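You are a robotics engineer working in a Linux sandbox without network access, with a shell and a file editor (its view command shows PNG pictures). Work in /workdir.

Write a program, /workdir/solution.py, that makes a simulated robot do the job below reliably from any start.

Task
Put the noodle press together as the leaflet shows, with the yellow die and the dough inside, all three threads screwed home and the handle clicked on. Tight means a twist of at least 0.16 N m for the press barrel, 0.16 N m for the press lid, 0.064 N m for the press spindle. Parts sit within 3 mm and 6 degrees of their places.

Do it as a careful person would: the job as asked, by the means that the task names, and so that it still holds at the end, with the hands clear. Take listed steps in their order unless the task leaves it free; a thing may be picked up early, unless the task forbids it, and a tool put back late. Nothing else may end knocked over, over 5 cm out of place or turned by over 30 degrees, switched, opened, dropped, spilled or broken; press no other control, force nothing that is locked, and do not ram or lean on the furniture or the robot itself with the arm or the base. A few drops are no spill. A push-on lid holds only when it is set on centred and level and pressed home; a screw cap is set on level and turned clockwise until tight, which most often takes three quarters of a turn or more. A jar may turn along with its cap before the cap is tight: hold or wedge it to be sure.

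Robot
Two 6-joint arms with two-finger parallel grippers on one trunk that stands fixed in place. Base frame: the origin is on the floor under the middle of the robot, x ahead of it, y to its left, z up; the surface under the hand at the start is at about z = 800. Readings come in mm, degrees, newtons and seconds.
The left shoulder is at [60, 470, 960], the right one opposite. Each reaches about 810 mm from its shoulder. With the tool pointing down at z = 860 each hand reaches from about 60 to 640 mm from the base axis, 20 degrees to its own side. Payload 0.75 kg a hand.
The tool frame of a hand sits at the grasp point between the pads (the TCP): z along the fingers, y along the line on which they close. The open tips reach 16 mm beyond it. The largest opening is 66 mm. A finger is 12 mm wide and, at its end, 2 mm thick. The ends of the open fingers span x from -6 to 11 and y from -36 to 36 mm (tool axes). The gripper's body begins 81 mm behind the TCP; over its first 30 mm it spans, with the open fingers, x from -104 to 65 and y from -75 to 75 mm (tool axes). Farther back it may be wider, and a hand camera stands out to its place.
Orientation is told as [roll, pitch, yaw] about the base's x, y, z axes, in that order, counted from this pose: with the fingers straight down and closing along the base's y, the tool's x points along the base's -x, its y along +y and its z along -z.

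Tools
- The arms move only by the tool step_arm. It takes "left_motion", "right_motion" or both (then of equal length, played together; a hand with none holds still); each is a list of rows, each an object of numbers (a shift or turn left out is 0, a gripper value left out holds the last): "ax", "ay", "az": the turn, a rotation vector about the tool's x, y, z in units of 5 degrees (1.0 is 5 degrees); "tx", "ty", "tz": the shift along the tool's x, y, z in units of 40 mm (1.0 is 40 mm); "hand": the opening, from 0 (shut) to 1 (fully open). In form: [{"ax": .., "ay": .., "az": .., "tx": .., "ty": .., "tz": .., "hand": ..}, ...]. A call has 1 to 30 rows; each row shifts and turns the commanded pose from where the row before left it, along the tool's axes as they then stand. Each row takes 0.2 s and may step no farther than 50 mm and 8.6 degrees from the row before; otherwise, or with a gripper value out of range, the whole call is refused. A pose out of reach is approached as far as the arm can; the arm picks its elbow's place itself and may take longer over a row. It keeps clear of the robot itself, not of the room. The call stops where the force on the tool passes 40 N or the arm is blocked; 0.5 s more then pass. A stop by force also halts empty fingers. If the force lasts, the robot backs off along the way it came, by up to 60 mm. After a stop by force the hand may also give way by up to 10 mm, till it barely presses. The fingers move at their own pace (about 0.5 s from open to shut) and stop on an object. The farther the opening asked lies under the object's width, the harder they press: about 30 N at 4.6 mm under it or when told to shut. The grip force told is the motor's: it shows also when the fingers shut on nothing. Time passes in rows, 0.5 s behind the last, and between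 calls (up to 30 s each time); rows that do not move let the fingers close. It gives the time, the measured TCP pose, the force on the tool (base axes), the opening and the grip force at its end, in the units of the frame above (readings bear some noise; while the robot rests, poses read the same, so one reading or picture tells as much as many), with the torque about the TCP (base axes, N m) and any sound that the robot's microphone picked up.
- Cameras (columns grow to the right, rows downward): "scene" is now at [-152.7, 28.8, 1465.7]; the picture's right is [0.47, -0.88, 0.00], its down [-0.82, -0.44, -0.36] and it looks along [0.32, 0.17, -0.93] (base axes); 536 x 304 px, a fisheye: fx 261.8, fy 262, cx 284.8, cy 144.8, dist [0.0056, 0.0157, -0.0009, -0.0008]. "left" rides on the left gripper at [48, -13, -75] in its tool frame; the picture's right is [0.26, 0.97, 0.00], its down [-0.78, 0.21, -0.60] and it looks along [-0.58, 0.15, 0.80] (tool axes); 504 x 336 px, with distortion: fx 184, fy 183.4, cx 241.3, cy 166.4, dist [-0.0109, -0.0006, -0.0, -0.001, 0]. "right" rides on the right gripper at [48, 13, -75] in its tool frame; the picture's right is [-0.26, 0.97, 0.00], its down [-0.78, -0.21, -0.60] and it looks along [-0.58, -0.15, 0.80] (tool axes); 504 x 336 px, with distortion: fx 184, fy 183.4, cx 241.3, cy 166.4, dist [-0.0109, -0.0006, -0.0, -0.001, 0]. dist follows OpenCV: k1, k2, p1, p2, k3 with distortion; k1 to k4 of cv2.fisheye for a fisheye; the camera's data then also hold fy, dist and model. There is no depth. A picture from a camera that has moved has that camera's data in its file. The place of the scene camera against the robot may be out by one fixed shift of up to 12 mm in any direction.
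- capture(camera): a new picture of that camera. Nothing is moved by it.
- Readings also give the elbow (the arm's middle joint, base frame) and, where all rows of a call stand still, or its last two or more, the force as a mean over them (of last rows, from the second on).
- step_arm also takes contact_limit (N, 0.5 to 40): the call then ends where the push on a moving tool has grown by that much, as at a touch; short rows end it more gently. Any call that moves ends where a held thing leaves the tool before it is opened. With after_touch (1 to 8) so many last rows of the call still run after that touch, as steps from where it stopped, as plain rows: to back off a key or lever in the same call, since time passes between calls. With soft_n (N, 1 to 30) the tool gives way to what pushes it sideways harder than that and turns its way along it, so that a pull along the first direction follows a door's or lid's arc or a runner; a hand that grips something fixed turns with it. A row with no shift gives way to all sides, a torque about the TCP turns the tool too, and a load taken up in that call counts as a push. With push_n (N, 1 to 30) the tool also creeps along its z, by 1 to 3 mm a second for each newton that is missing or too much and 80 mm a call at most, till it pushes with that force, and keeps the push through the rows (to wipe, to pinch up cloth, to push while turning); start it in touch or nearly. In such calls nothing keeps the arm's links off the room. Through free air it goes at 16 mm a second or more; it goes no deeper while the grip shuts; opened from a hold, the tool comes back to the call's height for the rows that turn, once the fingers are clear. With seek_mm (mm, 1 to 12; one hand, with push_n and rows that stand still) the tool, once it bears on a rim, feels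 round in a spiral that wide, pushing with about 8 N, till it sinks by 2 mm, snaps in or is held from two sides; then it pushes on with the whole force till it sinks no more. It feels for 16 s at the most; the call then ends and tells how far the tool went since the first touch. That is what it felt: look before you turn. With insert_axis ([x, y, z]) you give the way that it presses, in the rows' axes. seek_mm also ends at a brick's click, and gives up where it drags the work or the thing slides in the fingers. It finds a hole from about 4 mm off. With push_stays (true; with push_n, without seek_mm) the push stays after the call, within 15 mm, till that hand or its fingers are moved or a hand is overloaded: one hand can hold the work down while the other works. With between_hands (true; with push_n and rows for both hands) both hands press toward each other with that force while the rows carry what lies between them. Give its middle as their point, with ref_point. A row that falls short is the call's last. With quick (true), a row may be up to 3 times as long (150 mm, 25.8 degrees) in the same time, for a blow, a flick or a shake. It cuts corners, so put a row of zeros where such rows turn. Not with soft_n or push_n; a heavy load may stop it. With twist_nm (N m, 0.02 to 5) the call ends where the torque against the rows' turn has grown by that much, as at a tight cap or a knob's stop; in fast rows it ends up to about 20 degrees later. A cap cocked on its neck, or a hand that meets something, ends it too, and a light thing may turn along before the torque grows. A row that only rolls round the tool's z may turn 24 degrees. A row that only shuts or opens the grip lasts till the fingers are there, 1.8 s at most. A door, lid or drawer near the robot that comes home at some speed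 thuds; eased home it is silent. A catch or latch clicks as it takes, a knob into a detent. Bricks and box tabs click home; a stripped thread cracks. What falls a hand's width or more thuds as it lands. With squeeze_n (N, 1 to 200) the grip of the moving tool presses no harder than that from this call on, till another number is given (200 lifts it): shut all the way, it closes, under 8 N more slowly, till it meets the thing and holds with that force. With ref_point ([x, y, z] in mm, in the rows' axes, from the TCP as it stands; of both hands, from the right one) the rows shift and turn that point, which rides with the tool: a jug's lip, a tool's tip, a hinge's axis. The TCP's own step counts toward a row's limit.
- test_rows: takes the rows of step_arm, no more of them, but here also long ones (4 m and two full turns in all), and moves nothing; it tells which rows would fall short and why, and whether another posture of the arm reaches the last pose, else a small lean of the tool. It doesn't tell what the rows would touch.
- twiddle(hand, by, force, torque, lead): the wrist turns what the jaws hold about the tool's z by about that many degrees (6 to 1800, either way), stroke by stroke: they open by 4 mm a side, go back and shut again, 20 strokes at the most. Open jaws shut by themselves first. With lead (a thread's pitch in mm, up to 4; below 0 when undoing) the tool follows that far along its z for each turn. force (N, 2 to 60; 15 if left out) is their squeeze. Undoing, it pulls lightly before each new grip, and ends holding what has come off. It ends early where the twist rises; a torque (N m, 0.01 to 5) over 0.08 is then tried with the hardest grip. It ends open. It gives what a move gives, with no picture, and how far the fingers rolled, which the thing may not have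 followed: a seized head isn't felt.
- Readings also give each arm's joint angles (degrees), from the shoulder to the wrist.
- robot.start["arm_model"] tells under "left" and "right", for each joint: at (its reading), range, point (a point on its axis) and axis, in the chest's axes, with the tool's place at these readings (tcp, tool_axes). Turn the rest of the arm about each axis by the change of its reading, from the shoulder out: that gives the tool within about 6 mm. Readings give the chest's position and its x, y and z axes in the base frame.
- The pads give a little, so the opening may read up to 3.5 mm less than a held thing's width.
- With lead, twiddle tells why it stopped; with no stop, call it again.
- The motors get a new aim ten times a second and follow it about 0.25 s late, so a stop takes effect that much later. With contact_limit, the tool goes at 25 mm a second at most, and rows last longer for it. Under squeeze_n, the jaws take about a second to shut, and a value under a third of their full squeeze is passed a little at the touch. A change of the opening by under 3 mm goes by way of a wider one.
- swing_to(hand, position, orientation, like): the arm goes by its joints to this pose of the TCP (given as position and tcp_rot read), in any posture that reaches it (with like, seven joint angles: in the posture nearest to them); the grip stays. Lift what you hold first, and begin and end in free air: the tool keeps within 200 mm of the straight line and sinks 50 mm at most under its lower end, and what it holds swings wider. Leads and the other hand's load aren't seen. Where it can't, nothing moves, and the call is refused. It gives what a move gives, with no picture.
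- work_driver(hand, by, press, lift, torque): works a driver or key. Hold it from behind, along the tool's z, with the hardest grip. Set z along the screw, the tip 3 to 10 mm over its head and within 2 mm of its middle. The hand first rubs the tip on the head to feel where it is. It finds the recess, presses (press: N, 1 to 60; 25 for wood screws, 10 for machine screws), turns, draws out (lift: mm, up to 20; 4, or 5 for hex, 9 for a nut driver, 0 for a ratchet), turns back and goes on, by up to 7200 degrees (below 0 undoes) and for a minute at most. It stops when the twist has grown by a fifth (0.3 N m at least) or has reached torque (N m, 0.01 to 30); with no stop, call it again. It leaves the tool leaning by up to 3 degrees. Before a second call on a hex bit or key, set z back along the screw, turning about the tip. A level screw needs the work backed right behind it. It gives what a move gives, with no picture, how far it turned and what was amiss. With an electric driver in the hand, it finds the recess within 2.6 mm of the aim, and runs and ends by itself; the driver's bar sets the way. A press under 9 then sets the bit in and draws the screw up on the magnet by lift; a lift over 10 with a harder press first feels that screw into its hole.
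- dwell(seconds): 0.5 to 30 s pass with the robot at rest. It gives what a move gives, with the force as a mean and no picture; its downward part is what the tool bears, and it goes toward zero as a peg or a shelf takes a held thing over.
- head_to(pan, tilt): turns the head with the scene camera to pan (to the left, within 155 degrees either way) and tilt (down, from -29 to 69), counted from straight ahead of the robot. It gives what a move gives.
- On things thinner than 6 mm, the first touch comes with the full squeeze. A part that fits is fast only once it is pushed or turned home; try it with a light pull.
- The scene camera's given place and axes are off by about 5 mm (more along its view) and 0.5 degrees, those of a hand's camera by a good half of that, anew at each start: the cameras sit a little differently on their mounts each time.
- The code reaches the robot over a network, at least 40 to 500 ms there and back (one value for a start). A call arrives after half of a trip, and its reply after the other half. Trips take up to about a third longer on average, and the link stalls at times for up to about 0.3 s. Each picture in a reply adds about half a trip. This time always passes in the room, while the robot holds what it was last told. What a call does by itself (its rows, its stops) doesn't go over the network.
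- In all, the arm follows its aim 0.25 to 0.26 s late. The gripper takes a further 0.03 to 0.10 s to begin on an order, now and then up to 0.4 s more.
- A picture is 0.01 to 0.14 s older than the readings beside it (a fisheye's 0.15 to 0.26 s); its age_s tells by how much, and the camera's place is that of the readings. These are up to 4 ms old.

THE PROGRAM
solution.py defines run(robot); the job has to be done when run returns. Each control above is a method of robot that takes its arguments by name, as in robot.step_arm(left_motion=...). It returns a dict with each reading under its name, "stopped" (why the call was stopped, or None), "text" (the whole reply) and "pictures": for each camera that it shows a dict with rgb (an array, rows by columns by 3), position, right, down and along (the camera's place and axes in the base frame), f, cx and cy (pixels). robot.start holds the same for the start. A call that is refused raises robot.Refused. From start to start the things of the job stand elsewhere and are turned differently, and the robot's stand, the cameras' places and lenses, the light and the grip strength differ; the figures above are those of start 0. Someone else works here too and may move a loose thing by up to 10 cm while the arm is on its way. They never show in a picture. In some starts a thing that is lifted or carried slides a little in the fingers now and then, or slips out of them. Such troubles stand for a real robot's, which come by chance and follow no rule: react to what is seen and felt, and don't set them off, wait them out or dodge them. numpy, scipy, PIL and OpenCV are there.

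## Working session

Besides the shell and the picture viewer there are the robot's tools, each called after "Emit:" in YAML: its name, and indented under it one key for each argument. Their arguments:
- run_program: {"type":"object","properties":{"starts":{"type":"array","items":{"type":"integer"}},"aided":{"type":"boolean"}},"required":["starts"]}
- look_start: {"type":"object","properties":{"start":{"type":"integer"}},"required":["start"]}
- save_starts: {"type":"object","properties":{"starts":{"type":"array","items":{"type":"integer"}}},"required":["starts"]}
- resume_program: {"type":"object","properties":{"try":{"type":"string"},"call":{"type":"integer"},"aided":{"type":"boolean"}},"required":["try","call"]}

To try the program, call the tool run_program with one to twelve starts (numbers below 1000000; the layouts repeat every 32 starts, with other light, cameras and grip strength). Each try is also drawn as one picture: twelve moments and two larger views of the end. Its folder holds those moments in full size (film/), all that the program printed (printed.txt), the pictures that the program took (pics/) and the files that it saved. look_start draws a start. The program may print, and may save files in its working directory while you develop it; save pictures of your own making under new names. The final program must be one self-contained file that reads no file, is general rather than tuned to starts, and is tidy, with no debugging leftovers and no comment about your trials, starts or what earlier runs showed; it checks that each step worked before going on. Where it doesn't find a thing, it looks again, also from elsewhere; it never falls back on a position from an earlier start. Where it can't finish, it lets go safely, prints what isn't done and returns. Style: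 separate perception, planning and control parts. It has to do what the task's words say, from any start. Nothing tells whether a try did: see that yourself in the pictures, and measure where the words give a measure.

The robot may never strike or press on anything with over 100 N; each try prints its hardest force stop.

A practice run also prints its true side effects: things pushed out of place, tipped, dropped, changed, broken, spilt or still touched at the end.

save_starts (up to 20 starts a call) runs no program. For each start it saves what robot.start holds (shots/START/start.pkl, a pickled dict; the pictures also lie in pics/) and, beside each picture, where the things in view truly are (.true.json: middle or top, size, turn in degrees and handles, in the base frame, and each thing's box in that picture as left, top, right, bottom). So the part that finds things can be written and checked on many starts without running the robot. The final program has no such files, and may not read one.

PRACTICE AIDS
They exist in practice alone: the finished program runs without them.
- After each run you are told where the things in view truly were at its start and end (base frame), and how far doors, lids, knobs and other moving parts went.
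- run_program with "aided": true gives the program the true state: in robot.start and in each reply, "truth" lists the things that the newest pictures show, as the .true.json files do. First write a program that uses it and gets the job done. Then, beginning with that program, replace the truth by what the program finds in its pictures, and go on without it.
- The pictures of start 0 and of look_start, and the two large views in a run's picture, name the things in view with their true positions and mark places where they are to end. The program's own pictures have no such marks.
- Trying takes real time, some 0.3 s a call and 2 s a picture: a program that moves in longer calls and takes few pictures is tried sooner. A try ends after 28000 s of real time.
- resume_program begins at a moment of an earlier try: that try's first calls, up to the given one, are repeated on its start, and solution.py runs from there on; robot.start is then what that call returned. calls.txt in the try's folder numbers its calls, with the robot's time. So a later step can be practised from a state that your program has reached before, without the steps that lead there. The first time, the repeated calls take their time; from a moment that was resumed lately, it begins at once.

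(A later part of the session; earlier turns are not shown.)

```bash
cd /workdir; ls; wc -l src/*.py; cat src/g_job.py
```

```text
dev
pics
runs
shots
solution.py
src
src_024
src_025
src_028
src_030
src_031
src_032
src_033
src_034
start0
   281 src/a_geometry.py
   259 src/b_models.py
   499 src/c_vision.py
   211 src/d_scene.py
   513 src/e_planning.py
   426 src/f_control.py
   413 src/g_job.py
  2602 total


# ======================================================================================
# The job
# ======================================================================================

CROSS = np.array([(1, 0), (-1, 0), (0, 1), (0, -1)])


class Job:
    """Goes through the leaflet, checks each step, and tries it again if it failed."""
    ATTEMPTS = 9

    def __init__(self, robot):
        self.robot, self.body = robot, Body(robot)
        self.scene, self.calibration = self.body.scene, self.body.calibration
        self.planner = Planner(self.scene, {side: hand.reach for side, hand in self.body.hands.items()})
        self.done = []
        self.troubled = False

    def work(self):
        if self.attempt("survey", self.body.survey):
            for step in STEPS:
                if not self.attempt(step.part.name, self.carry_out, step):
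                    break
                self.done.append(step)
        self.attempt("clearing the hands", self.let_go)

    def attempt(self, name, action, *arguments):
        """Tries an action till it works; whatever goes wrong, the hands back off before anything else is done."""
        for _ in range(self.ATTEMPTS):
            try:
                if self.troubled:
                    self.troubled = False
                    self.recover()
                action(*arguments)
                return True
            except Exception as trouble:
                print(f"{name}: {trouble}")
                self.troubled = True
        return False

    def recover(self):
        """Notes what was lost from the hands and backs them off."""
        reply = self.robot.dwell(seconds=0.5)
        for hand in sorted(map(self.body.hands.get, sorted(self.body.out)), key=lambda hand: hand.load is not None):
            hand.read(reply)
            if hand.load and hand.opening < 3:
                part, where = hand.load.part, hand.tool @ hand.load.pose
                self.scene.places[part], hand.load = shift(z=COUNTER - part.lowest(where)) @ where, None
            if hand.load:
                hand.withdraw(30 * Z)
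            else:
                hand.withdraw(-30 * hand.tool[:3, 2])
                hand.open_to(MAX_OPENING)

    def let_go(self):
        hand = self.body.busy_hand()
        if hand.load:
            self.put_down(hand)
        self.body.park()

    def carry_out(self, step):
        hand = self.body.busy_hand()
        if step.part not in self.scene.fitted:
            if not hand.load:
                self.make_room(step)
                hand = self.fetch(step)
                if step.part in (DIE, LID, SPINDLE):        # the last chance before a thread; the part may have been in the way
                    self.make_room(step, gain=4)
            if changes_hands(step.part, inv(hand.load.pose)):
                hand = self.hand_over(step, self.body.hand(hand.side))
            self.set_on(step, self.body.hand(hand.side))
        self.check_seat(step, hand)
        if step.thread:
            self.screw(step)
        if step.part is HANDLE and not any(hand.snapped for hand in self.body.hands.values()):
            self.click(step)

    # ---- fetching ----

    def fetch(self, step):
        """Gets a part into a hand that can set it on, if need be by way of a better place on the counter."""
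        part, searched = step.part, False
        for _ in range(7):
            if part not in self.scene.places:
                self.body.search(part)
            hand = self.body.hand("left" if part.middle(self.scene.places[part])[1] > -20 else "right")
            views = self.body.inspect(hand, part)
            if not views:
                continue
            cost, grasp, direct = self.planner.fetching(step)
            if cost > 9 and not searched:
                self.body.search(part)
                searched = True
            elif grasp is None:
                self.planner.stuck.add(part)
                raise Trouble("there is no way to grasp it")
            else:
                hand = self.body.hand(grasp.side)
                self.take(hand, part, grasp, views)
                del self.scene.places[part]
                hand.withdraw(50 * Z)
                self.check_load(hand, hand.look())
                if direct or changes_hands(part, grasp.grip.tool):
                    return hand
                self.put_down(hand)
        raise Trouble("it does not get into the hand as it should")

    def hand_over(self, step, giver):
        """Passes a part that is held from below to the other hand, which takes it from above; gives that hand."""
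        giver.load.refusals += 1
        if giver.load.refusals > 3 or not (plan := self.planner.handing(step, giver.side, giver.load)):
            self.put_down(giver)
            raise Trouble("the other hand cannot take it")
        tool, grasp = plan
        taker = self.body.hands[grasp.side]
        self.body.reach(giver, tool)
        self.check_load(giver, giver.look())
        grasp.where = giver.tool @ giver.load.pose @ grasp.where
        self.body.out.add(taker.side)
        self.body.reach(taker, grasp.tool @ shift(z=-OUTLOOK))
        view = taker.look()
        grasp.where = refine([view], step.part.solids, grasp.where, (10, 10, 10, 3, 3, 3), (9, 6, 4, 3, 2, 1)).pose
        self.take(taker, step.part, grasp, [view])
        self.release(giver)
        self.check_load(self.body.hand(taker.side), taker.look())
        return taker

    def take(self, hand, part, grasp, views):
        screens = self.scene.things(part)
        hand.open_to(grasp.opening)
        self.body.reach(hand, grasp.tool @ shift(z=-self.planner.standoff(grasp)))
        view = hand.look()
        near = refine([view], part.solids, grasp.where, (6, 6, 6, 2, 2, 2), (6, 4, 3, 2, 1, 0.8), screens)
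        if near.score < part.sure:
            raise Trouble("it is no longer where it was")
        fit = refine(views + [view], part.solids, near.pose, (5, 5, 5, 4, 4, 4), (3, 2, 1.5, 1, 0.8), screens, slack=3)
        grasp.where = levelled(part, fit.pose)
        if not hand.approach(grasp.tool, 4.5 if tilt(grasp.where) < 60 else 6):
            self.planner.blocked.append(grasp.tool)
            raise Trouble("the fingers met something on the way to it")
        self.close_on(hand, grasp)
        held = inv(hand.tool) @ grasp.where
        hand.load = Load(part, shift(y=-(held @ grasp.grip.tool @ PINCH)[1, 3]) @ held, grasp.grip.width, grasp.where)

    def close_on(self, hand, grasp):
        hand.open_to(0)
        if not -5 < hand.opening - grasp.grip.width < 3:
            self.planner.blocked.append(grasp.tool)
            hand.open_to(grasp.opening)
            raise Trouble("the fingers did not close on it as they should")

    def check_load(self, hand, view):
        """Makes sure that the part is still in the hand, and sees how it sits there."""
        if hand.opening < 3:
            raise Trouble("it slipped out of the fingers")
        fit = refit_held(view, hand.load.part, hand.tool, hand.load.pose, self.scene.things())
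        if fit.score > 0.25:
            hand.load.pose = fit.pose

    def release(self, hand):
        hand.open_to(hand.load.width + 6)
        hand.load = None
        hand.withdraw(-STANDOFF * hand.tool[:3, 2])

    def put_down(self, hand):
        load = hand.load
        where = self.planner.resting_place(hand.side, load)
        self.body.reach(hand, shift(z=30) @ where @ inv(load.pose))
        self.check_load(hand, hand.look())
        self.planner.relayed.append((load.part, where[:3, 3]))
        if self.lower(hand, where, 12, -26) < -18:
            raise Trouble("there is nothing to put it down on")
        self.scene.places[load.part] = hand.tool @ load.pose
        self.release(hand)

    def lower(self, hand, where, free, end, within=np.inf):
        """Brings the held part down till it touches, from free to end above a pose, centred over it to within that much.

        Gives how high above that pose it ends.
        """
        def miss():
            return (hand.tool @ hand.load.pose - where)[:3, 3]

        def tool(height):
            return pose(where[:3, 2] * height) @ where @ inv(hand.load.pose)

        for _ in range(4):
            hand.slide(tool(free), 6)
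            if norm(np.cross(miss(), where[:3, 2])) < within:
                break
        hand.feel(tool(end), -where[:3, 2], 4)
        if hand.opening < 3:
            raise Trouble("it slipped out of the fingers")
        return miss()[2]

    # ---- setting on ----

    def sight(self, hand, refit=True):
        """Looks at the press, and at the part in the hand if there is one; gives the press's fit."""
        view = hand.look()
        self.calibration.loosen_stand(0.7, 0.3)
        if hand.load and refit:
            self.check_load(hand, view)
        return self.body.sight_press(hand, view)

    def come_to(self, hand, tool_at):
        """Brings the hand to tool_at(the press's pose), by way of a good look at the press; gives that pose."""
        tool = tool_at(self.scene.stand)
        for outlook in islice(self.planner.outlooks(hand.side, tool, hand.opening, hand.load), 3):
            if self.body.go(hand, hand.reach.joints(outlook)) and (press := self.sight(hand)).score:
                if not np.allclose(outlook, tool):
                    self.body.reach(hand, tool_at(press.pose))
                    press = self.sight(hand)
                return press.pose
        self.body.find_stand()
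        raise Trouble("the press is not where it was")

    def line_up(self, step, hand):
        """Holds the part over the press; gives the press's pose and the part's turn against it."""
        load = hand.load
        for _ in range(3):
            stand, held = self.scene.stand, load.pose
            _, where = self.planner.setting_on(hand.side, step, inv(held), load.width)
            if where is None:
                self.put_down(hand)
                raise Trouble("it cannot be set on the way it is held")
            spin = pose(rotation=inv(stand) @ where)
            seat = self.come_to(hand, lambda press: press @ shift(z=step.hover) @ spin @ inv(load.pose))
            if norm(seat[:3, 3] - stand[:3, 3]) < 12 and angle_between(held[:3, 2], load.pose[:3, 2]) < 8:
                hand.slide(seat @ shift(z=step.rim + 9) @ spin @ inv(load.pose), 8, rest=1)
                return self.sight(hand, refit=not step.inside).pose, spin
        raise Trouble("it does not line up with the press")

    def set_on(self, step, hand):
        seat, spin = self.line_up(step, hand)
        if not (self.find_hole if step.shallow else self.insert)(step, hand, seat, spin):
            hand.load.refusals += 1
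            if hand.load.refusals > 1:      # it may sit otherwise in the fingers than it looks
                hand.withdraw(30 * Z)
                self.put_down(hand)
            raise Trouble("it does not go on")
        self.scene.fitted[step.part] = shift(z=step.rest) @ spin
        self.release(hand)

    def probe(self, step, hand, target, aim, end):
        """Lowers the part by touch, aimed ahead of and beside a pose; gives the press's pose and the part's on it."""
        sideways = unit(hand.tool[:3, 1] * [1, 1, 0])
        self.lower(hand, pose(aim[0] * np.cross(sideways, Z) + aim[1] * sideways) @ target, step.rim + 4, end, 0.9)
        return self.seen_on(step, hand)

    def seen_on(self, step, hand):
        seat = self.sight(hand, refit=not step.inside).pose
        return seat, inv(seat) @ hand.tool @ hand.load.pose

    def insert(self, step, hand, seat, spin):
        """If the part lands on the rim, it is aimed anew, then a little beside, and at last it feels round."""
        lowest = self.planner.lowest_level(step, seat @ spin, inv(hand.load.pose), hand.load.width)
        for attempt, aim in enumerate([(0, 0)] * 2 + (2.5 * CROSS).tolist() + [None, (0, 0)]):
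            if aim is None:
                hand.press(4, seek_mm=6)
                seat, where = self.seen_on(step, hand)
            else:
                seat, where = self.probe(step, hand, seat @ spin, aim, lowest - 6 * (lowest <= step.rest))
            if step.has_gone_on(where, attempt):
                if step.inside and where[2, 3] < lowest - 1.5:
                    hand.withdraw((lowest - where[2, 3]) * Z)
                return True
        return False

    def find_hole(self, step, hand, seat, spin):
        """For a part that goes on too little to see it: it has to get lower than on the rim, which is felt first."""
        def level(q):
            return (self.calibration.tool(hand.side, q) @ PINCH)[2, 3]

        on_rim, depth = None, step.rim - step.rest
        for attempt, aim in enumerate([(0, 0)] * 2 + (1.6 * CROSS).tolist() + [(0, 0)] + (3 * CROSS).tolist()):
            if on_rim is None:
                seat, _ = self.probe(step, hand, seat @ spin, (0, 8), step.rest - 7)
                on_rim = hand.touch
            seat, where = self.probe(step, hand, seat @ spin, aim, step.rest - 7)
            drop = level(on_rim) - level(hand.touch)
            if drop > max(0.75 * depth - 0.2 * attempt, 1.6) and norm(where[:2, 3]) < 5 and where[2, 3] > step.rest - 5.5:
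                return True
            on_rim = hand.touch if drop < 0.8 else None
        return False

    def measure(self, step, hand):
        """The fit of a part on the press, in the stand's frame; if it looks amiss, it is looked at from elsewhere."""
        target, views = apply(self.scene.stand, (step.rim + step.part.height / 3) * Z), []
        for distance in (0, 170, 220):
            view = self.body.view(hand, target, distance, 15 if step.inside else 50, views[1:]) if distance else hand.look()
            if view is not None:
                views.append(view)
                self.calibration.loosen_stand(0.7, 0.5)
                fit = self.scene.find_on_press(step, view, self.body.sight_press(hand, view).pose)
                if step.holds(fit):
                    break
        return fit

    def check_seat(self, step, hand):
        """Makes sure that a part sits centred and upright on the press; gives its level."""
        fit = self.measure(step, hand)
        if not step.holds(fit):
            self.scene.places[step.part] = self.scene.stand @ fit.pose
            del self.scene.fitted[step.part]
            raise Trouble("it does not sit right on the press")
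        self.scene.fitted[step.part] = shift(z=fit.pose[2, 3]) @ turn(Z, heading(fit.pose[:3, 0]))
        return fit.pose[2, 3]

    # ---- fastening ----

    def screw(self, step):
        """Runs a part down its thread till it binds and tightens it slowly; it has to be home by then."""
        part, thread, hand = step.part, step.thread, self.body.hand("left")
        sunk = self.scene.fitted[part][2, 3] < step.home + 3
        bound = self.turn(step, hand, part.grips[0], 8.4, thread.binding)
        if part is BARREL and sunk and not bound:       # only its wrong end slips over the thread
            self.scene.places[part] = part.upended(self.scene.stand @ self.scene.fitted.pop(part))
            raise Trouble("it is upside down")
        if not (bound and self.turn(step, hand, thread.wrench, 1, thread.tight)):
            raise Trouble("it does not get tight")
        fit = self.measure(step, hand)
        if (fit.pose if step.holds(fit) else self.scene.fitted[part])[2, 3] > step.home + 0.8 * thread.pitch:
            raise Trouble("it binds before it is home")
        self.scene.fitted[part] = shift(z=step.home)
        self.scene.fast.append(part)

    def turn(self, step, hand, grip, pace, twist):
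        """Turns a part stroke by stroke, at pace degrees a row; True if it met that twist."""
        grasp = self.planner.turning(step.part, grip)
        if grasp is None:
            raise Trouble("the hand does not get over it to turn it")
        self.reach_round(hand, grasp)
        for _ in range(10):
            self.centre(step, hand, grasp)
            self.close_on(hand, grasp)
            hand.bear_down(2)
            turned = hand.roll(30 * pace, pace, step.thread.pitch, twist_nm=twist)
            bound = "torque" in str(hand.reply["stopped"])
            hand.open_to(grasp.opening)
            grasp.where = shift(z=-step.thread.pitch * turned / 360) @ grasp.where
            self.scene.fitted[step.part] = shift(z=np.clip(grasp.where[2, 3] - COUNTER, step.home, step.rest))
            if bound:
                break
            hand.roll(-turned)
        hand.withdraw(STANDOFF * Z)
        self.calibration.loosen_stand(1.5, 1.5)
        return bound

    def centre(self, step, hand, grasp):
        """Brings the open fingers evenly round a part on its thread."""
        grasp.where = self.scene.track(step.part, hand.look(), grasp.where)
        if grasp.where is None:
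            raise Trouble("it is not between the fingers")
        for _ in range(3):
            if norm(offset(grasp.tool, hand.tool)[:3] / [1, 1, 2]) > 1:
                hand.slide(grasp.tool, 4)

    def click(self, step):
        top = self.scene.stand @ shift(z=self.scene.fitted[HANDLE][2, 3] + HANDLE.height)
        _, (side, tool) = self.planner.pressing(top)
        hand, on_stand = self.body.hand(side), inv(self.scene.stand) @ tool
        hand.open_to(0)
        tool = self.come_to(hand, lambda press: shift(z=25) @ press @ on_stand) @ on_stand
        hand.slide(shift(z=8) @ tool, 8)
        hand.slide(shift(z=-4) @ tool, 4, contact_limit=4)
        for force in (10, 18, 28):
            hand.press(force, rows=8)
            if hand.snapped:
                break
        hand.withdraw(35 * Z)
        hand.open_to(MAX_OPENING)
        if self.check_seat(step, hand) > step.home + 2:
            raise Trouble("it has not clicked on")

    def make_room(self, step, gain=1.5):
        """Slides the press with a free hand to where the arms work clearly better on it, or off a part that it covers."""
        handhold = BARREL if BARREL in self.scene.fast else STAND
        sides = [side for side, hand in self.body.hands.items() if not hand.load]
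        for _ in range(2):
            if step.part is BARREL or not (plan := self.planner.dragging(handhold, sides, gain)):
                break
            grasp, way = plan
            hand = self.body.hand(grasp.side)
            self.reach_round(hand, grasp)
            self.close_on(hand, grasp)
            self.calibration.set_stand(pose(hand.drag(way)) @ self.scene.stand, 5, 4)
            hand.open_to(grasp.opening)
            hand.withdraw(-STANDOFF * hand.tool[:3, 2])
            if not self.sight(hand).score:
                self.body.calibrate(hand)

    def reach_round(self, hand, grasp):
        """Brings the open fingers round a part of the press."""
        on_stand = inv(self.scene.stand) @ grasp.where

        def poised(press):
            grasp.where = press @ on_stand
            return grasp.tool @ shift(z=-self.planner.standoff(grasp))

        hand.open_to(grasp.opening)
        grasp.where = self.come_to(hand, poised) @ on_stand
        if not hand.approach(grasp.tool):
            raise Trouble("the fingers met something on the way to it")


def run(robot):
    job = Job(robot)
    job.work()
    missing = [step.part.name for step in STEPS if step not in job.done]
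    print("Not done: " + ", ".join(missing) if missing else "The press is put together.")
```

```bash
cd /workdir; cat src/f_control.py; cat dev/flip.py; cat dev/s dev/f dev/l
```

```text
# ======================================================================================
# Control
# ======================================================================================

def told_tool(reply, side):
    turned = Rotation.from_euler("xyz", reply[side + "_tcp_rot"], degrees=True).as_matrix()
    return pose(reply[side + "_position"], turned @ DOWN[:3, :3])


def row(step):
    return dict(zip(("tx", "ty", "tz", "ax", "ay", "az"), map(float, np.r_[step[:3] / 40, step[3:] / 5])))


STILL = {"tz": 0.0}


class Trouble(Exception):
    """Something went wrong that another attempt may mend."""


@dataclass
class Load:
    """A part in a hand."""
    part: Part
    pose: np.ndarray        # in the tool's frame
    width: float
    origin: np.ndarray      # where it was picked up
    refusals: int = 0       # how often it would not go on, or into the other hand

    @property
    def solids(self):
        return placed(self.part.solids, self.pose)

    @property
    def skin(self):
        return apply(self.pose, self.part.skin[::3])


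class Hand:
    """Moves one arm to true poses, allowing for the calibration and for the friction of the joints."""
    FRICTION = np.array([0.12, 0.58, 0.42, 0.14, 0.24, 0.08])
    SAG = np.array([0, -0.5, 0.2, 0, 0, 0])

    def __init__(self, robot, side, arm, calibration):
        self.robot, self.side, self.arm, self.calibration = robot, side, arm, calibration
        self.reach = Reach(side, calibration)
        self.band = self.FRICTION.copy()
        self.wound = np.zeros(6)        # where each joint is in its dead band, from -1 to 1
        self.load = None
        self.snapped = False            # whether a catch was heard to take
        self.read(robot.start)
        self.touch = self.q             # the readings at which it last felt farthest ahead

    def read(self, reply):
        self.reply = reply
        self.q = self.sharpened(np.delete(reply[self.side + "_joint angles"], 2), told_tool(reply, self.side))
        self.opening = reply[self.side + "_opening"]
        self.force = np.array(reply[self.side + "_ft_force"])
        self.torque = np.array(reply[self.side + "_ft_torque"])
        self.snapped |= "snap" in str(reply.get("heard"))
        return reply

    def sharpened(self, q, tool):
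        """Joint angles near q that agree with the tool's pose, which is told more finely."""
        scale = np.array([1, 1, 1, 2, 2, 2])
        here = self.arm.forward(q)
        jacobian = np.array([offset(here, self.arm.forward(q + 0.01 * e)) * scale for e in np.eye(6)]).T / 0.01
        return q + np.linalg.solve(jacobian.T @ jacobian + 0.3 * np.eye(6), jacobian.T @ (offset(here, tool) * scale))

    @property
    def tool(self):
        return self.calibration.tool(self.side, self.q)

    @property
    def solids(self):
        return placed(fingers(self.opening) + PALM + (self.load.solids if self.load else []), self.tool)

    def call(self, rows, **options):
        return self.read(self.robot.step_arm(**{self.side + "_motion": rows}, **options))

    def follow(self, path, rest=0, opening=None, **options):
        """Runs through a list of joint readings; False if the arm was stopped on the way."""
        begin, wound = self.q, self.wound
        previous, rows = begin, []
        aim = self.arm.forward(begin + self.SAG + self.band * wound)
        for q in path:
            change = q - previous
            wound = np.where(np.abs(change) > 0.02, np.sign(change), wound)
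            goal = self.arm.forward(q + self.SAG + self.band * wound)
            step = offset(aim, goal)
            count = int(np.ceil(max(norm(step[:3]) / 49, norm(step[3:]) / 8.4, 1e-9)))
            for k in range(count):
                part = offset(aim, goal) / (count - k)
                rows.append(row(part))
                aim = nudge(aim, part)
            previous = q
        rows += [STILL] * rest
        if opening is not None:
            rows[0] = dict(rows[0], hand=float(opening / MAX_OPENING))
        for first in range(0, len(rows), 30):
            reply = self.call(rows[first:first + 30], **options)
            if reply["stopped"] or any("out of reach" in key for key in reply):
                self.wound = np.zeros(6)
                return False
        self.note_lag(begin, path[-1], wound)
        return True

    def note_lag(self, begin, goal, wound):
        """Joints that moved are at the edge of their dead band; the others are somewhere inside it."""
        moved, swung = self.q - begin, np.abs(wound - self.wound)
        if np.abs(moved).max() < 8:
            beyond = np.clip((self.q - goal) * wound, -0.4, 0.4) + 0.03
            self.band = np.clip(self.band - 0.12 * beyond * swung, 0.3 * self.FRICTION, 2 * self.FRICTION)
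        inside = np.clip(wound + (goal - self.q) / self.band, -1, 1)
        self.wound = np.where((np.abs(moved) > 0.05) & (moved * wound > 0), wound, inside)

    def line(self, goal, pace=30.0, turn_pace=6.0):
        """Joint readings along the straight way to a true pose, or None if it leaves the arm's reach."""
        start = self.tool
        step = offset(start, goal)
        count = int(np.ceil(max(norm(step[:3]) / pace, norm(step[3:]) / turn_pace, 1e-9)))
        path = [self.calibration.joints(self.side, nudge(start, step * (k + 1) / count)) for k in range(count)]
        return None if any(q is None for q in path) else path

    def slide(self, goal, pace=30.0, **options):
        path = self.line(goal, pace)
        return path is not None and self.follow(path, **options)

    def feel(self, goal, ahead, force, shove=4):
        """Moves ahead to a pose unless it meets something; friction also stops the arm, so each stop is tested by a shove."""
        def left():
            return (goal - self.tool)[:3, 3] @ ahead

        for _ in range(8):
            free, self.touch = self.slide(goal, 3, contact_limit=force), self.q
            if not free and left() > 2 and self.bears(np.clip(left(), 4, shove) * unit((goal - self.tool)[:3, 3])):
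                break
            if free or left() <= 2:
                return True
        return False

    def bears(self, way):
        """Whether the hand fails to follow a short way further; if so, the strain is taken off again."""
        start = self.tool
        self.slide(pose(way) @ start, 4)
        if (self.tool - start)[:3, 3] @ unit(way) > 1.2:
            return False
        self.touch = self.q
        self.call([row(np.r_[-way @ start[:3, :3], 0, 0, 0])])
        return True

    def approach(self, goal, slack=4.5):
        """Glides in along the tool's axis in ever shorter legs; False if it ends more than slack short of the goal."""
        def back():
            return -offset(goal, self.tool)[2]

        free = all(self.slide(goal @ shift(z=-gap), 12) for gap in (back() - 12, 25) if gap >= 25)
        for gap in (10, 3, 0):
            if free and (back() > gap + 1 or not gap):
                free = self.feel(goal @ shift(z=-gap), goal[:3, 2], 6, shove=7)
        for _ in range(3):
            if (there := (np.abs(offset(goal, self.tool)[:3]) < [4, 5, slack]).all()) or (not free and back() > 0):
                break
            self.slide(goal, 3, contact_limit=8)
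        return there

    def drag(self, way):
        """Slides what the hand holds along the counter, and then lets the arm's spring relax; gives how far it went."""
        start, asked, width = self.tool[:3, 3], np.zeros(3), self.opening
        for _ in range(4):
            left = (start + way - self.tool[:3, 3]) * [1, 1, 0]
            if norm(left) < 4:
                break
            if not self.slide(pose(left) @ self.tool, 8, rest=1) or self.opening < width - 3:
                return self.tool[:3, 3] - start
            asked += left
        went = (self.tool[:3, 3] - start) * [1, 1, 0]
        self.slide(pose(went - asked) @ self.tool, 8, rest=1)
        return went

    def withdraw(self, way):
        """Backs off along a way (in the base frame), as far as the arm reaches."""
        for share in (1, 0.75, 0.5, 0.25):
            if self.reach.joints(pose(share * way) @ self.tool) is not None:
                return self.slide(pose(share * way) @ self.tool, 15, rest=1)
        return False

    def press(self, force, rows=2, **options):
        """Pushes straight down with that force."""
        self.call([STILL] * rows, push_n=force, insert_axis=(-self.tool[2, :3]).tolist(), **options)
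        self.wound = np.zeros(6)
        return self.reply

    def bear_down(self, depth):
        """Takes the strain out of the joints and leans on what the hand holds, with that much of the arm's spring."""
        q = self.calibration.joints(self.side, shift(z=-depth) @ self.tool)
        if q is not None:
            self.call([row(offset(self.arm.forward(self.q + self.SAG + self.band * self.wound), self.arm.forward(q + self.SAG)))])
            self.wound = np.clip((q - self.q) / self.band, -1, 1)

    def roll(self, angle, pace=23.0, pitch=0.0, **options):
        """Turns the wrist, clockwise as seen from behind, and follows a thread of that pitch; gives how far it turned."""
        before, count = self.q[5], max(1, int(np.ceil(abs(angle) / pace - 1e-6)))
        if self.call([row(np.array([0, 0, pitch / 360, 0, 0, 1]) * angle / count)] * count, **options)["stopped"]:
            self.wound = np.zeros(6)
        return self.arm.mirror * (self.q[5] - before)

    def travel(self, corners, pace=40.0):
        """Moves by the joints through those postures; False if the arm was stopped or did not get there."""
        path = []
        for a, b in zip([self.q] + corners, corners):
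            if np.abs(b - a).max() > 0.01:
                path += self.reach.between(a, b, pace, eased=True)
        if path and not self.follow(path, rest=1):
            return False
        if np.abs(self.q - corners[-1]).max() > 20:
            goal = self.arm.forward(corners[-1] + self.SAG)
            turned = Rotation.from_matrix(goal[:3, :3] @ DOWN[:3, :3].T).as_euler("xyz", degrees=True)
            try:
                self.read(self.robot.swing_to(hand=self.side, position=goal[:3, 3].tolist(), orientation=turned.tolist(),
                                              like=np.insert(corners[-1], 2, 0).tolist()))
            except self.robot.Refused:
                return False
            self.wound = np.zeros(6)
        return np.abs(self.q - corners[-1]).max() <= 20

    def open_to(self, width, **options):
        return self.call([{"hand": float(np.clip(width / MAX_OPENING, 0, 1))}], **options)

    def look(self):
        picture = self.robot.capture(camera=self.side)["pictures"][self.side]
        self.q = self.sharpened(self.q, told_pose(picture) @ inv(self.calibration.mounts[self.side]))
        return View(picture, self.calibration.camera(self.side, self.q), placed(fingers(self.opening), self.tool))


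class Body:
    """Brings the arms where they are wanted, one at a time, and uses their cameras to keep the scene true."""
    SIDES = {"right": -1, "left": 1}
    FIRST_VIEWS = {"left": ((290, 30), (230, 35), (200, 20), (200, 45), (200, 30)),
                   "right": ((300, 45), (240, 45), (220, 35), (220, 55), (220, 45))}

    def __init__(self, robot):
        self.robot = robot
        reply = robot.dwell(seconds=1)
        arms = {side: Arm(side, robot.start) for side in self.SIDES}
        pictures = {side: robot.capture(camera=side)["pictures"][side] for side in self.SIDES}
        mounts = {side: inv(told_tool(reply, side)) @ told_pose(pictures[side]) for side in self.SIDES}
        self.calibration = Calibration(arms, mounts)
        for side in self.SIDES:
            self.calibration.set_mount(side, *fit_mount([(pictures[side], reply[side + "_opening"])], mounts[side]))
        self.hands = {side: Hand(robot, side, arms[side], self.calibration) for side in self.SIDES}
        self.scene = Scene(self.calibration)
        self.out = set(self.SIDES)      # the arms that are not parked
        self.head_shift = np.eye(4)
        self.sweeps = cycle([(0, 35), (-100, 25), (60, 42)])

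    def go(self, hand, q):
        """Travels to a posture round the things and the other hand; False if there is no way."""
        obstacles = self.scene.obstacles() + [solid for side in self.out - {hand.side} for solid in self.hands[side].solids]
        corners = q is not None and hand.reach.route(hand.q, q, hand.opening, obstacles, hand.load and hand.load.skin)
        if corners and not hand.travel(corners):
            raise Trouble("the arm was stopped on its way")
        return bool(corners)

    def reach(self, hand, tool):
        if not self.go(hand, hand.reach.joints(tool)):
            raise Trouble("there is no way for the arm")

    def park(self, but=None):
        for side in sorted(self.out - {but}):
            self.reach(self.hands[side], pose((270, 470 * self.SIDES[side], 1130), DOWN))
            self.out.remove(side)

    def hand(self, side):
        """The hand of that side, once the other is out of its way."""
        self.park(but=side)
        self.out.add(side)
        return self.hands[side]

    def busy_hand(self):
        """The hand that holds something, else the one that is out."""
        return self.hand(max(self.SIDES, key=lambda side: (self.hands[side].load is not None, side in self.out, side == "left")))

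    def head_view(self, pan=8):
        self.park()
        self.robot.head_to(pan=pan, tilt=46)
        self.robot.dwell(seconds=0.5)
        picture = self.robot.capture(camera="scene")["pictures"]["scene"]
        return View(picture, self.head_shift @ told_pose(picture))

    def view(self, hand, target, distance, slant=33.0, earlier=(), screens=()):
        """A view of a point, from another side than the earlier views; None if the hand gets to no such place."""
        sights = [unit(target - view.eye) for view in earlier]
        postures = hand.reach.viewpoints(target, distance, self.scene.obstacles(), list(screens), hand.q, sights, slant)
        return hand.look() if any(self.go(hand, q) for q in islice(postures, 4)) else None

    def overview(self, hand):
        """Views of the hand's half of the counter from high up, with the readings at which they were taken."""
        shots = []
        for y, lean in ((420, -10), (420, 22), (170, 22), (170, -10)):
            if self.go(hand, hand.reach.joints(pose((290, y * self.SIDES[hand.side], 1140), aimed(0, lean)))):
                shots.append((hand.look(), hand.q))
        return shots

    def sight_press(self, hand, view):
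        """Finds the press in a hand's newest view and corrects the calibration by it.

        Gives its fit; if it is not found, that is the known pose with no score.
        """
        calibration = self.calibration
        fit = self.scene.find_press(view, placed(hand.load.solids, hand.tool) if hand.load else [])
        seen = inv(view.camera) @ fit.pose
        if fit.score < STAND.sure:
            return Fit(self.scene.stand)
        if not calibration.observe(hand.side, hand.q, seen, fit.information):
            if fit.score < STAND.sure + 0.1 or fit.share < 0.3:
                return Fit(self.scene.stand)
            calibration.set_stand(fit.pose, 8, 4)
            calibration.loosen_arm(hand.side, 0.3)
            calibration.observe(hand.side, hand.q, seen, fit.information)
        view.move(calibration.camera(hand.side, hand.q))
        return Fit(calibration.weighed(view.camera @ seen, fit.information), fit.score)

    def find_stand(self):
        """Looks for the stand with the head's camera; gives the view that shows it."""
        for pan in (8, -15, 30):
            head = self.head_view(pan)
            stand = find_large(head, STAND, tiles((200, 650), (-300, 600), 150, COUNTER), 75)
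            if stand.score > STAND.sure - 0.1:
                self.calibration.set_stand(stand.pose, 10, 4)
                return head
        raise Trouble("the stand is not to be seen")

    def calibrate(self, hand):
        """Views the stand from several sides; gives the views with their readings."""
        shots, sightings = [], 0
        for distance, slant in self.FIRST_VIEWS[hand.side] * 2:
            view = self.view(hand, apply(self.scene.stand, 70 * Z), distance, slant, [view for view, _ in shots])
            if view is not None:
                shots.append((view, hand.q))
                sightings += self.sight_press(hand, view).score > 0
            if sightings == 5:
                return shots
        if sightings < 2:
            raise Trouble(f"the {hand.side} hand's camera does not find the stand")
        return shots

    def survey(self):
        """Finds the stand, calibrates the arms on it, maps the counter and finds the things on it."""
        scene, head = self.scene, self.find_stand()
        first = scene.stand[:3, 3]
        leaflet = find_large(head, LEAFLET, tiles((400, 800), (200, 700), 100, COUNTER), 50, scene.things())
        if leaflet.score > LEAFLET.sure:
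            scene.places[LEAFLET] = leaflet.pose
        shots = {side: self.overview(self.hand(side)) + self.calibrate(self.hands[side]) for side in self.SIDES}
        for side in self.SIDES:
            for view, q in shots[side]:
                view.move(self.calibration.camera(side, q))
        views = [view for side in self.SIDES for view, _ in shots[side]]
        if norm(scene.stand[:3, 3] - first) < 28:
            self.head_shift = pose(scene.stand[:3, 3] - first)
            head.move(self.head_shift @ head.camera)
            scene.places = {part: self.head_shift @ where for part, where in scene.places.items()}
        scene.ground = Ground(views, scene.things(), scene.stand)
        wide = [view for side in self.SIDES for view, _ in shots[side][:4]]
        self.look_for(PARTS, [head] + wide, [head] + views)
        scene.take_stock([HOLDER], [head], [head] + views)

    def sweep(self):
        """Slanting views from nearer by, all along the counter; each sweep takes them from other places."""
        views, (aside, slant) = [], next(self.sweeps)
        for side, ys in (("right", (-330, -110)), ("left", (110, 330, 530))):
            hand = self.hand(side)
            for y, ahead in product(ys, (80, 260)):
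                target = np.array([self.scene.ground.edge + ahead, y + aside, COUNTER + 40])
                views += filter(None, [self.view(hand, target, 290, slant, views[-1:])])
        return views

    def look_for(self, parts, searched, views):
        """Finds the parts in the views, and those that they do not show in a sweep."""
        self.scene.take_stock(parts, searched, views)
        if missing := [part for part in parts if part not in self.scene.places]:
            nearer = self.sweep()
            self.scene.take_stock(missing, nearer, views + nearer)

    def search(self, part):
        """Looks for a part all over the counter, and brings the map up to date."""
        views = [self.head_view()] + [view for side in self.SIDES for view, _ in self.overview(self.hand(side))]
        self.look_for([part], views, views)
        self.scene.ground.renew(Ground(views[1:], self.scene.things(), self.scene.stand))
        if part not in self.scene.places:
            raise Trouble(f"the {part.name} is not to be seen")

    def inspect(self, hand, part):
        """Looks closely at a loose part from two sides; gives the views, or None if it is not where it was."""
        scene, views = self.scene, []
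        where = scene.places[part]
        middle, screens = part.middle(where), scene.things(part)
        for distance in (230, 180):
            views += filter(None, [self.view(hand, middle, distance, earlier=views, screens=screens)])
        if not views:
            raise Trouble(f"the camera does not get near the {part.name}")
        for level, reach in ((max(part.lowest(where), COUNTER), 60), (COUNTER + BOARD / 2, 110)):
            fit = examine(part, views, np.r_[middle[:2], level], reach, screens, guesses=[where])
            if fit.score > part.sure and scene.possible(part, fit.pose):
                scene.places[part] = settled(part, fit.pose)
                if part is BARREL and self.mistaken_end(hand, views, where):
                    scene.places[part] = part.upended(scene.places[part])
                return views if norm(part.middle(fit.pose) - middle) < 35 else None
        del scene.places[part]
        scene.misses.append((part, middle))
        return None

    def mistaken_end(self, hand, views, before):
        """Whether the barrel's thread is at its other end. Lying, it is looked at till that is plain; standing, it is as before."""
        barrel, screens = self.scene.places[BARREL], self.scene.things(BARREL)
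        if tilt(barrel) < 60:
            return tilt(before) > 120
        vote, above = sum(thread_on_top(view, barrel, screens) for view in views), []
        for distance in (170, 200, 150):
            if abs(vote) < 0.9 and (view := self.view(hand, BARREL.middle(barrel), distance, 10, above, screens)):
                above.append(view)
                vote += thread_on_top(view, barrel, screens)
        return vote < 0


_carry=Job.carry_out; FLIPPED=set()
def _topple(j,step):
    part,pl=step.part,j.planner
    hand=j.body.hand("left" if part.middle(j.scene.places[part])[1]>-20 else "right")
    views=j.body.inspect(hand,part) or j.body.inspect(hand,part)
    rests=pl.rests(part)
    def lay(side,tool,width):
        across=unit(tool[:3,1]*[1,1,0]); goals=[]
        for a in (112,-112,105,-105,100,-100):
            p=turn(across,a)@shift(z=-part.height/2); p=shift(z=-part.lowest(p))@p
            if -0.3>(p@tool)[2,2]: goals+=[((112-abs(a))/4+m,pose(s)@p) for m,s in rests[:8] if norm(s-pl.reaches[side].arm.shoulder)<720]
        return pl.placing(side,part,tool,width,goals,30)
    c,g=pl.grasp(part,lambda side,grip:lay(side,grip.tool,grip.width)[0])
    SPY.p('topple',part.name,c,G(g))
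    if g is None: return
    hand=j.body.hand(g.side); j.take(hand,part,g,views); del j.scene.places[part]; hand.withdraw(50*Z); j.check_load(hand,hand.look())
    _,where=lay(hand.side,inv(hand.load.pose),hand.load.width)
    if where is None: return
    j.body.reach(hand,shift(z=30)@where@inv(hand.load.pose)); j.lower(hand,where,12,-26)
    j.scene.places[part]=hand.tool@hand.load.pose; j.release(hand)
def _carry2(j,step):
    if step.part.squat and step.part not in FLIPPED:
        FLIPPED.add(step.part); _topple(j,step)
    if step.part is SPINDLE: raise Enough()
    _carry(j,step)
Job.carry_out=_carry2
#!/bin/bash
# s RUN FROM TO [n]: log between two patterns, without calls
/workdir/dev/l $1 ${W:-150} | sed -n "/$2/,/$3/p" | grep -v '^ *#\|^bears\|^> release\|^> recover' | sed 's/ cpu[0-9.=]*//' | head -${4:-60}
#!/bin/bash
W=${W:-135} /workdir/dev/s "$1" "$2" "$3" 2000 | grep -v '^find_press\|^refine pick n3\|^sight rel\|^@[0-9]* find_press\|track\|^stroke\|^lowest_level\|^__init__' | head -${4:-60}
#!/bin/bash
# l RUN [width]: log without approach legs, routes and press positions
/workdir/dev/lg.sh $1 400 | grep -v 'contact: 6} .* o [0-9.]* [0-9.]* $\|^.\{0,5\}route [0-9]' | sed 's/ at\[.*//' | cut -c1-${2:-190}
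```

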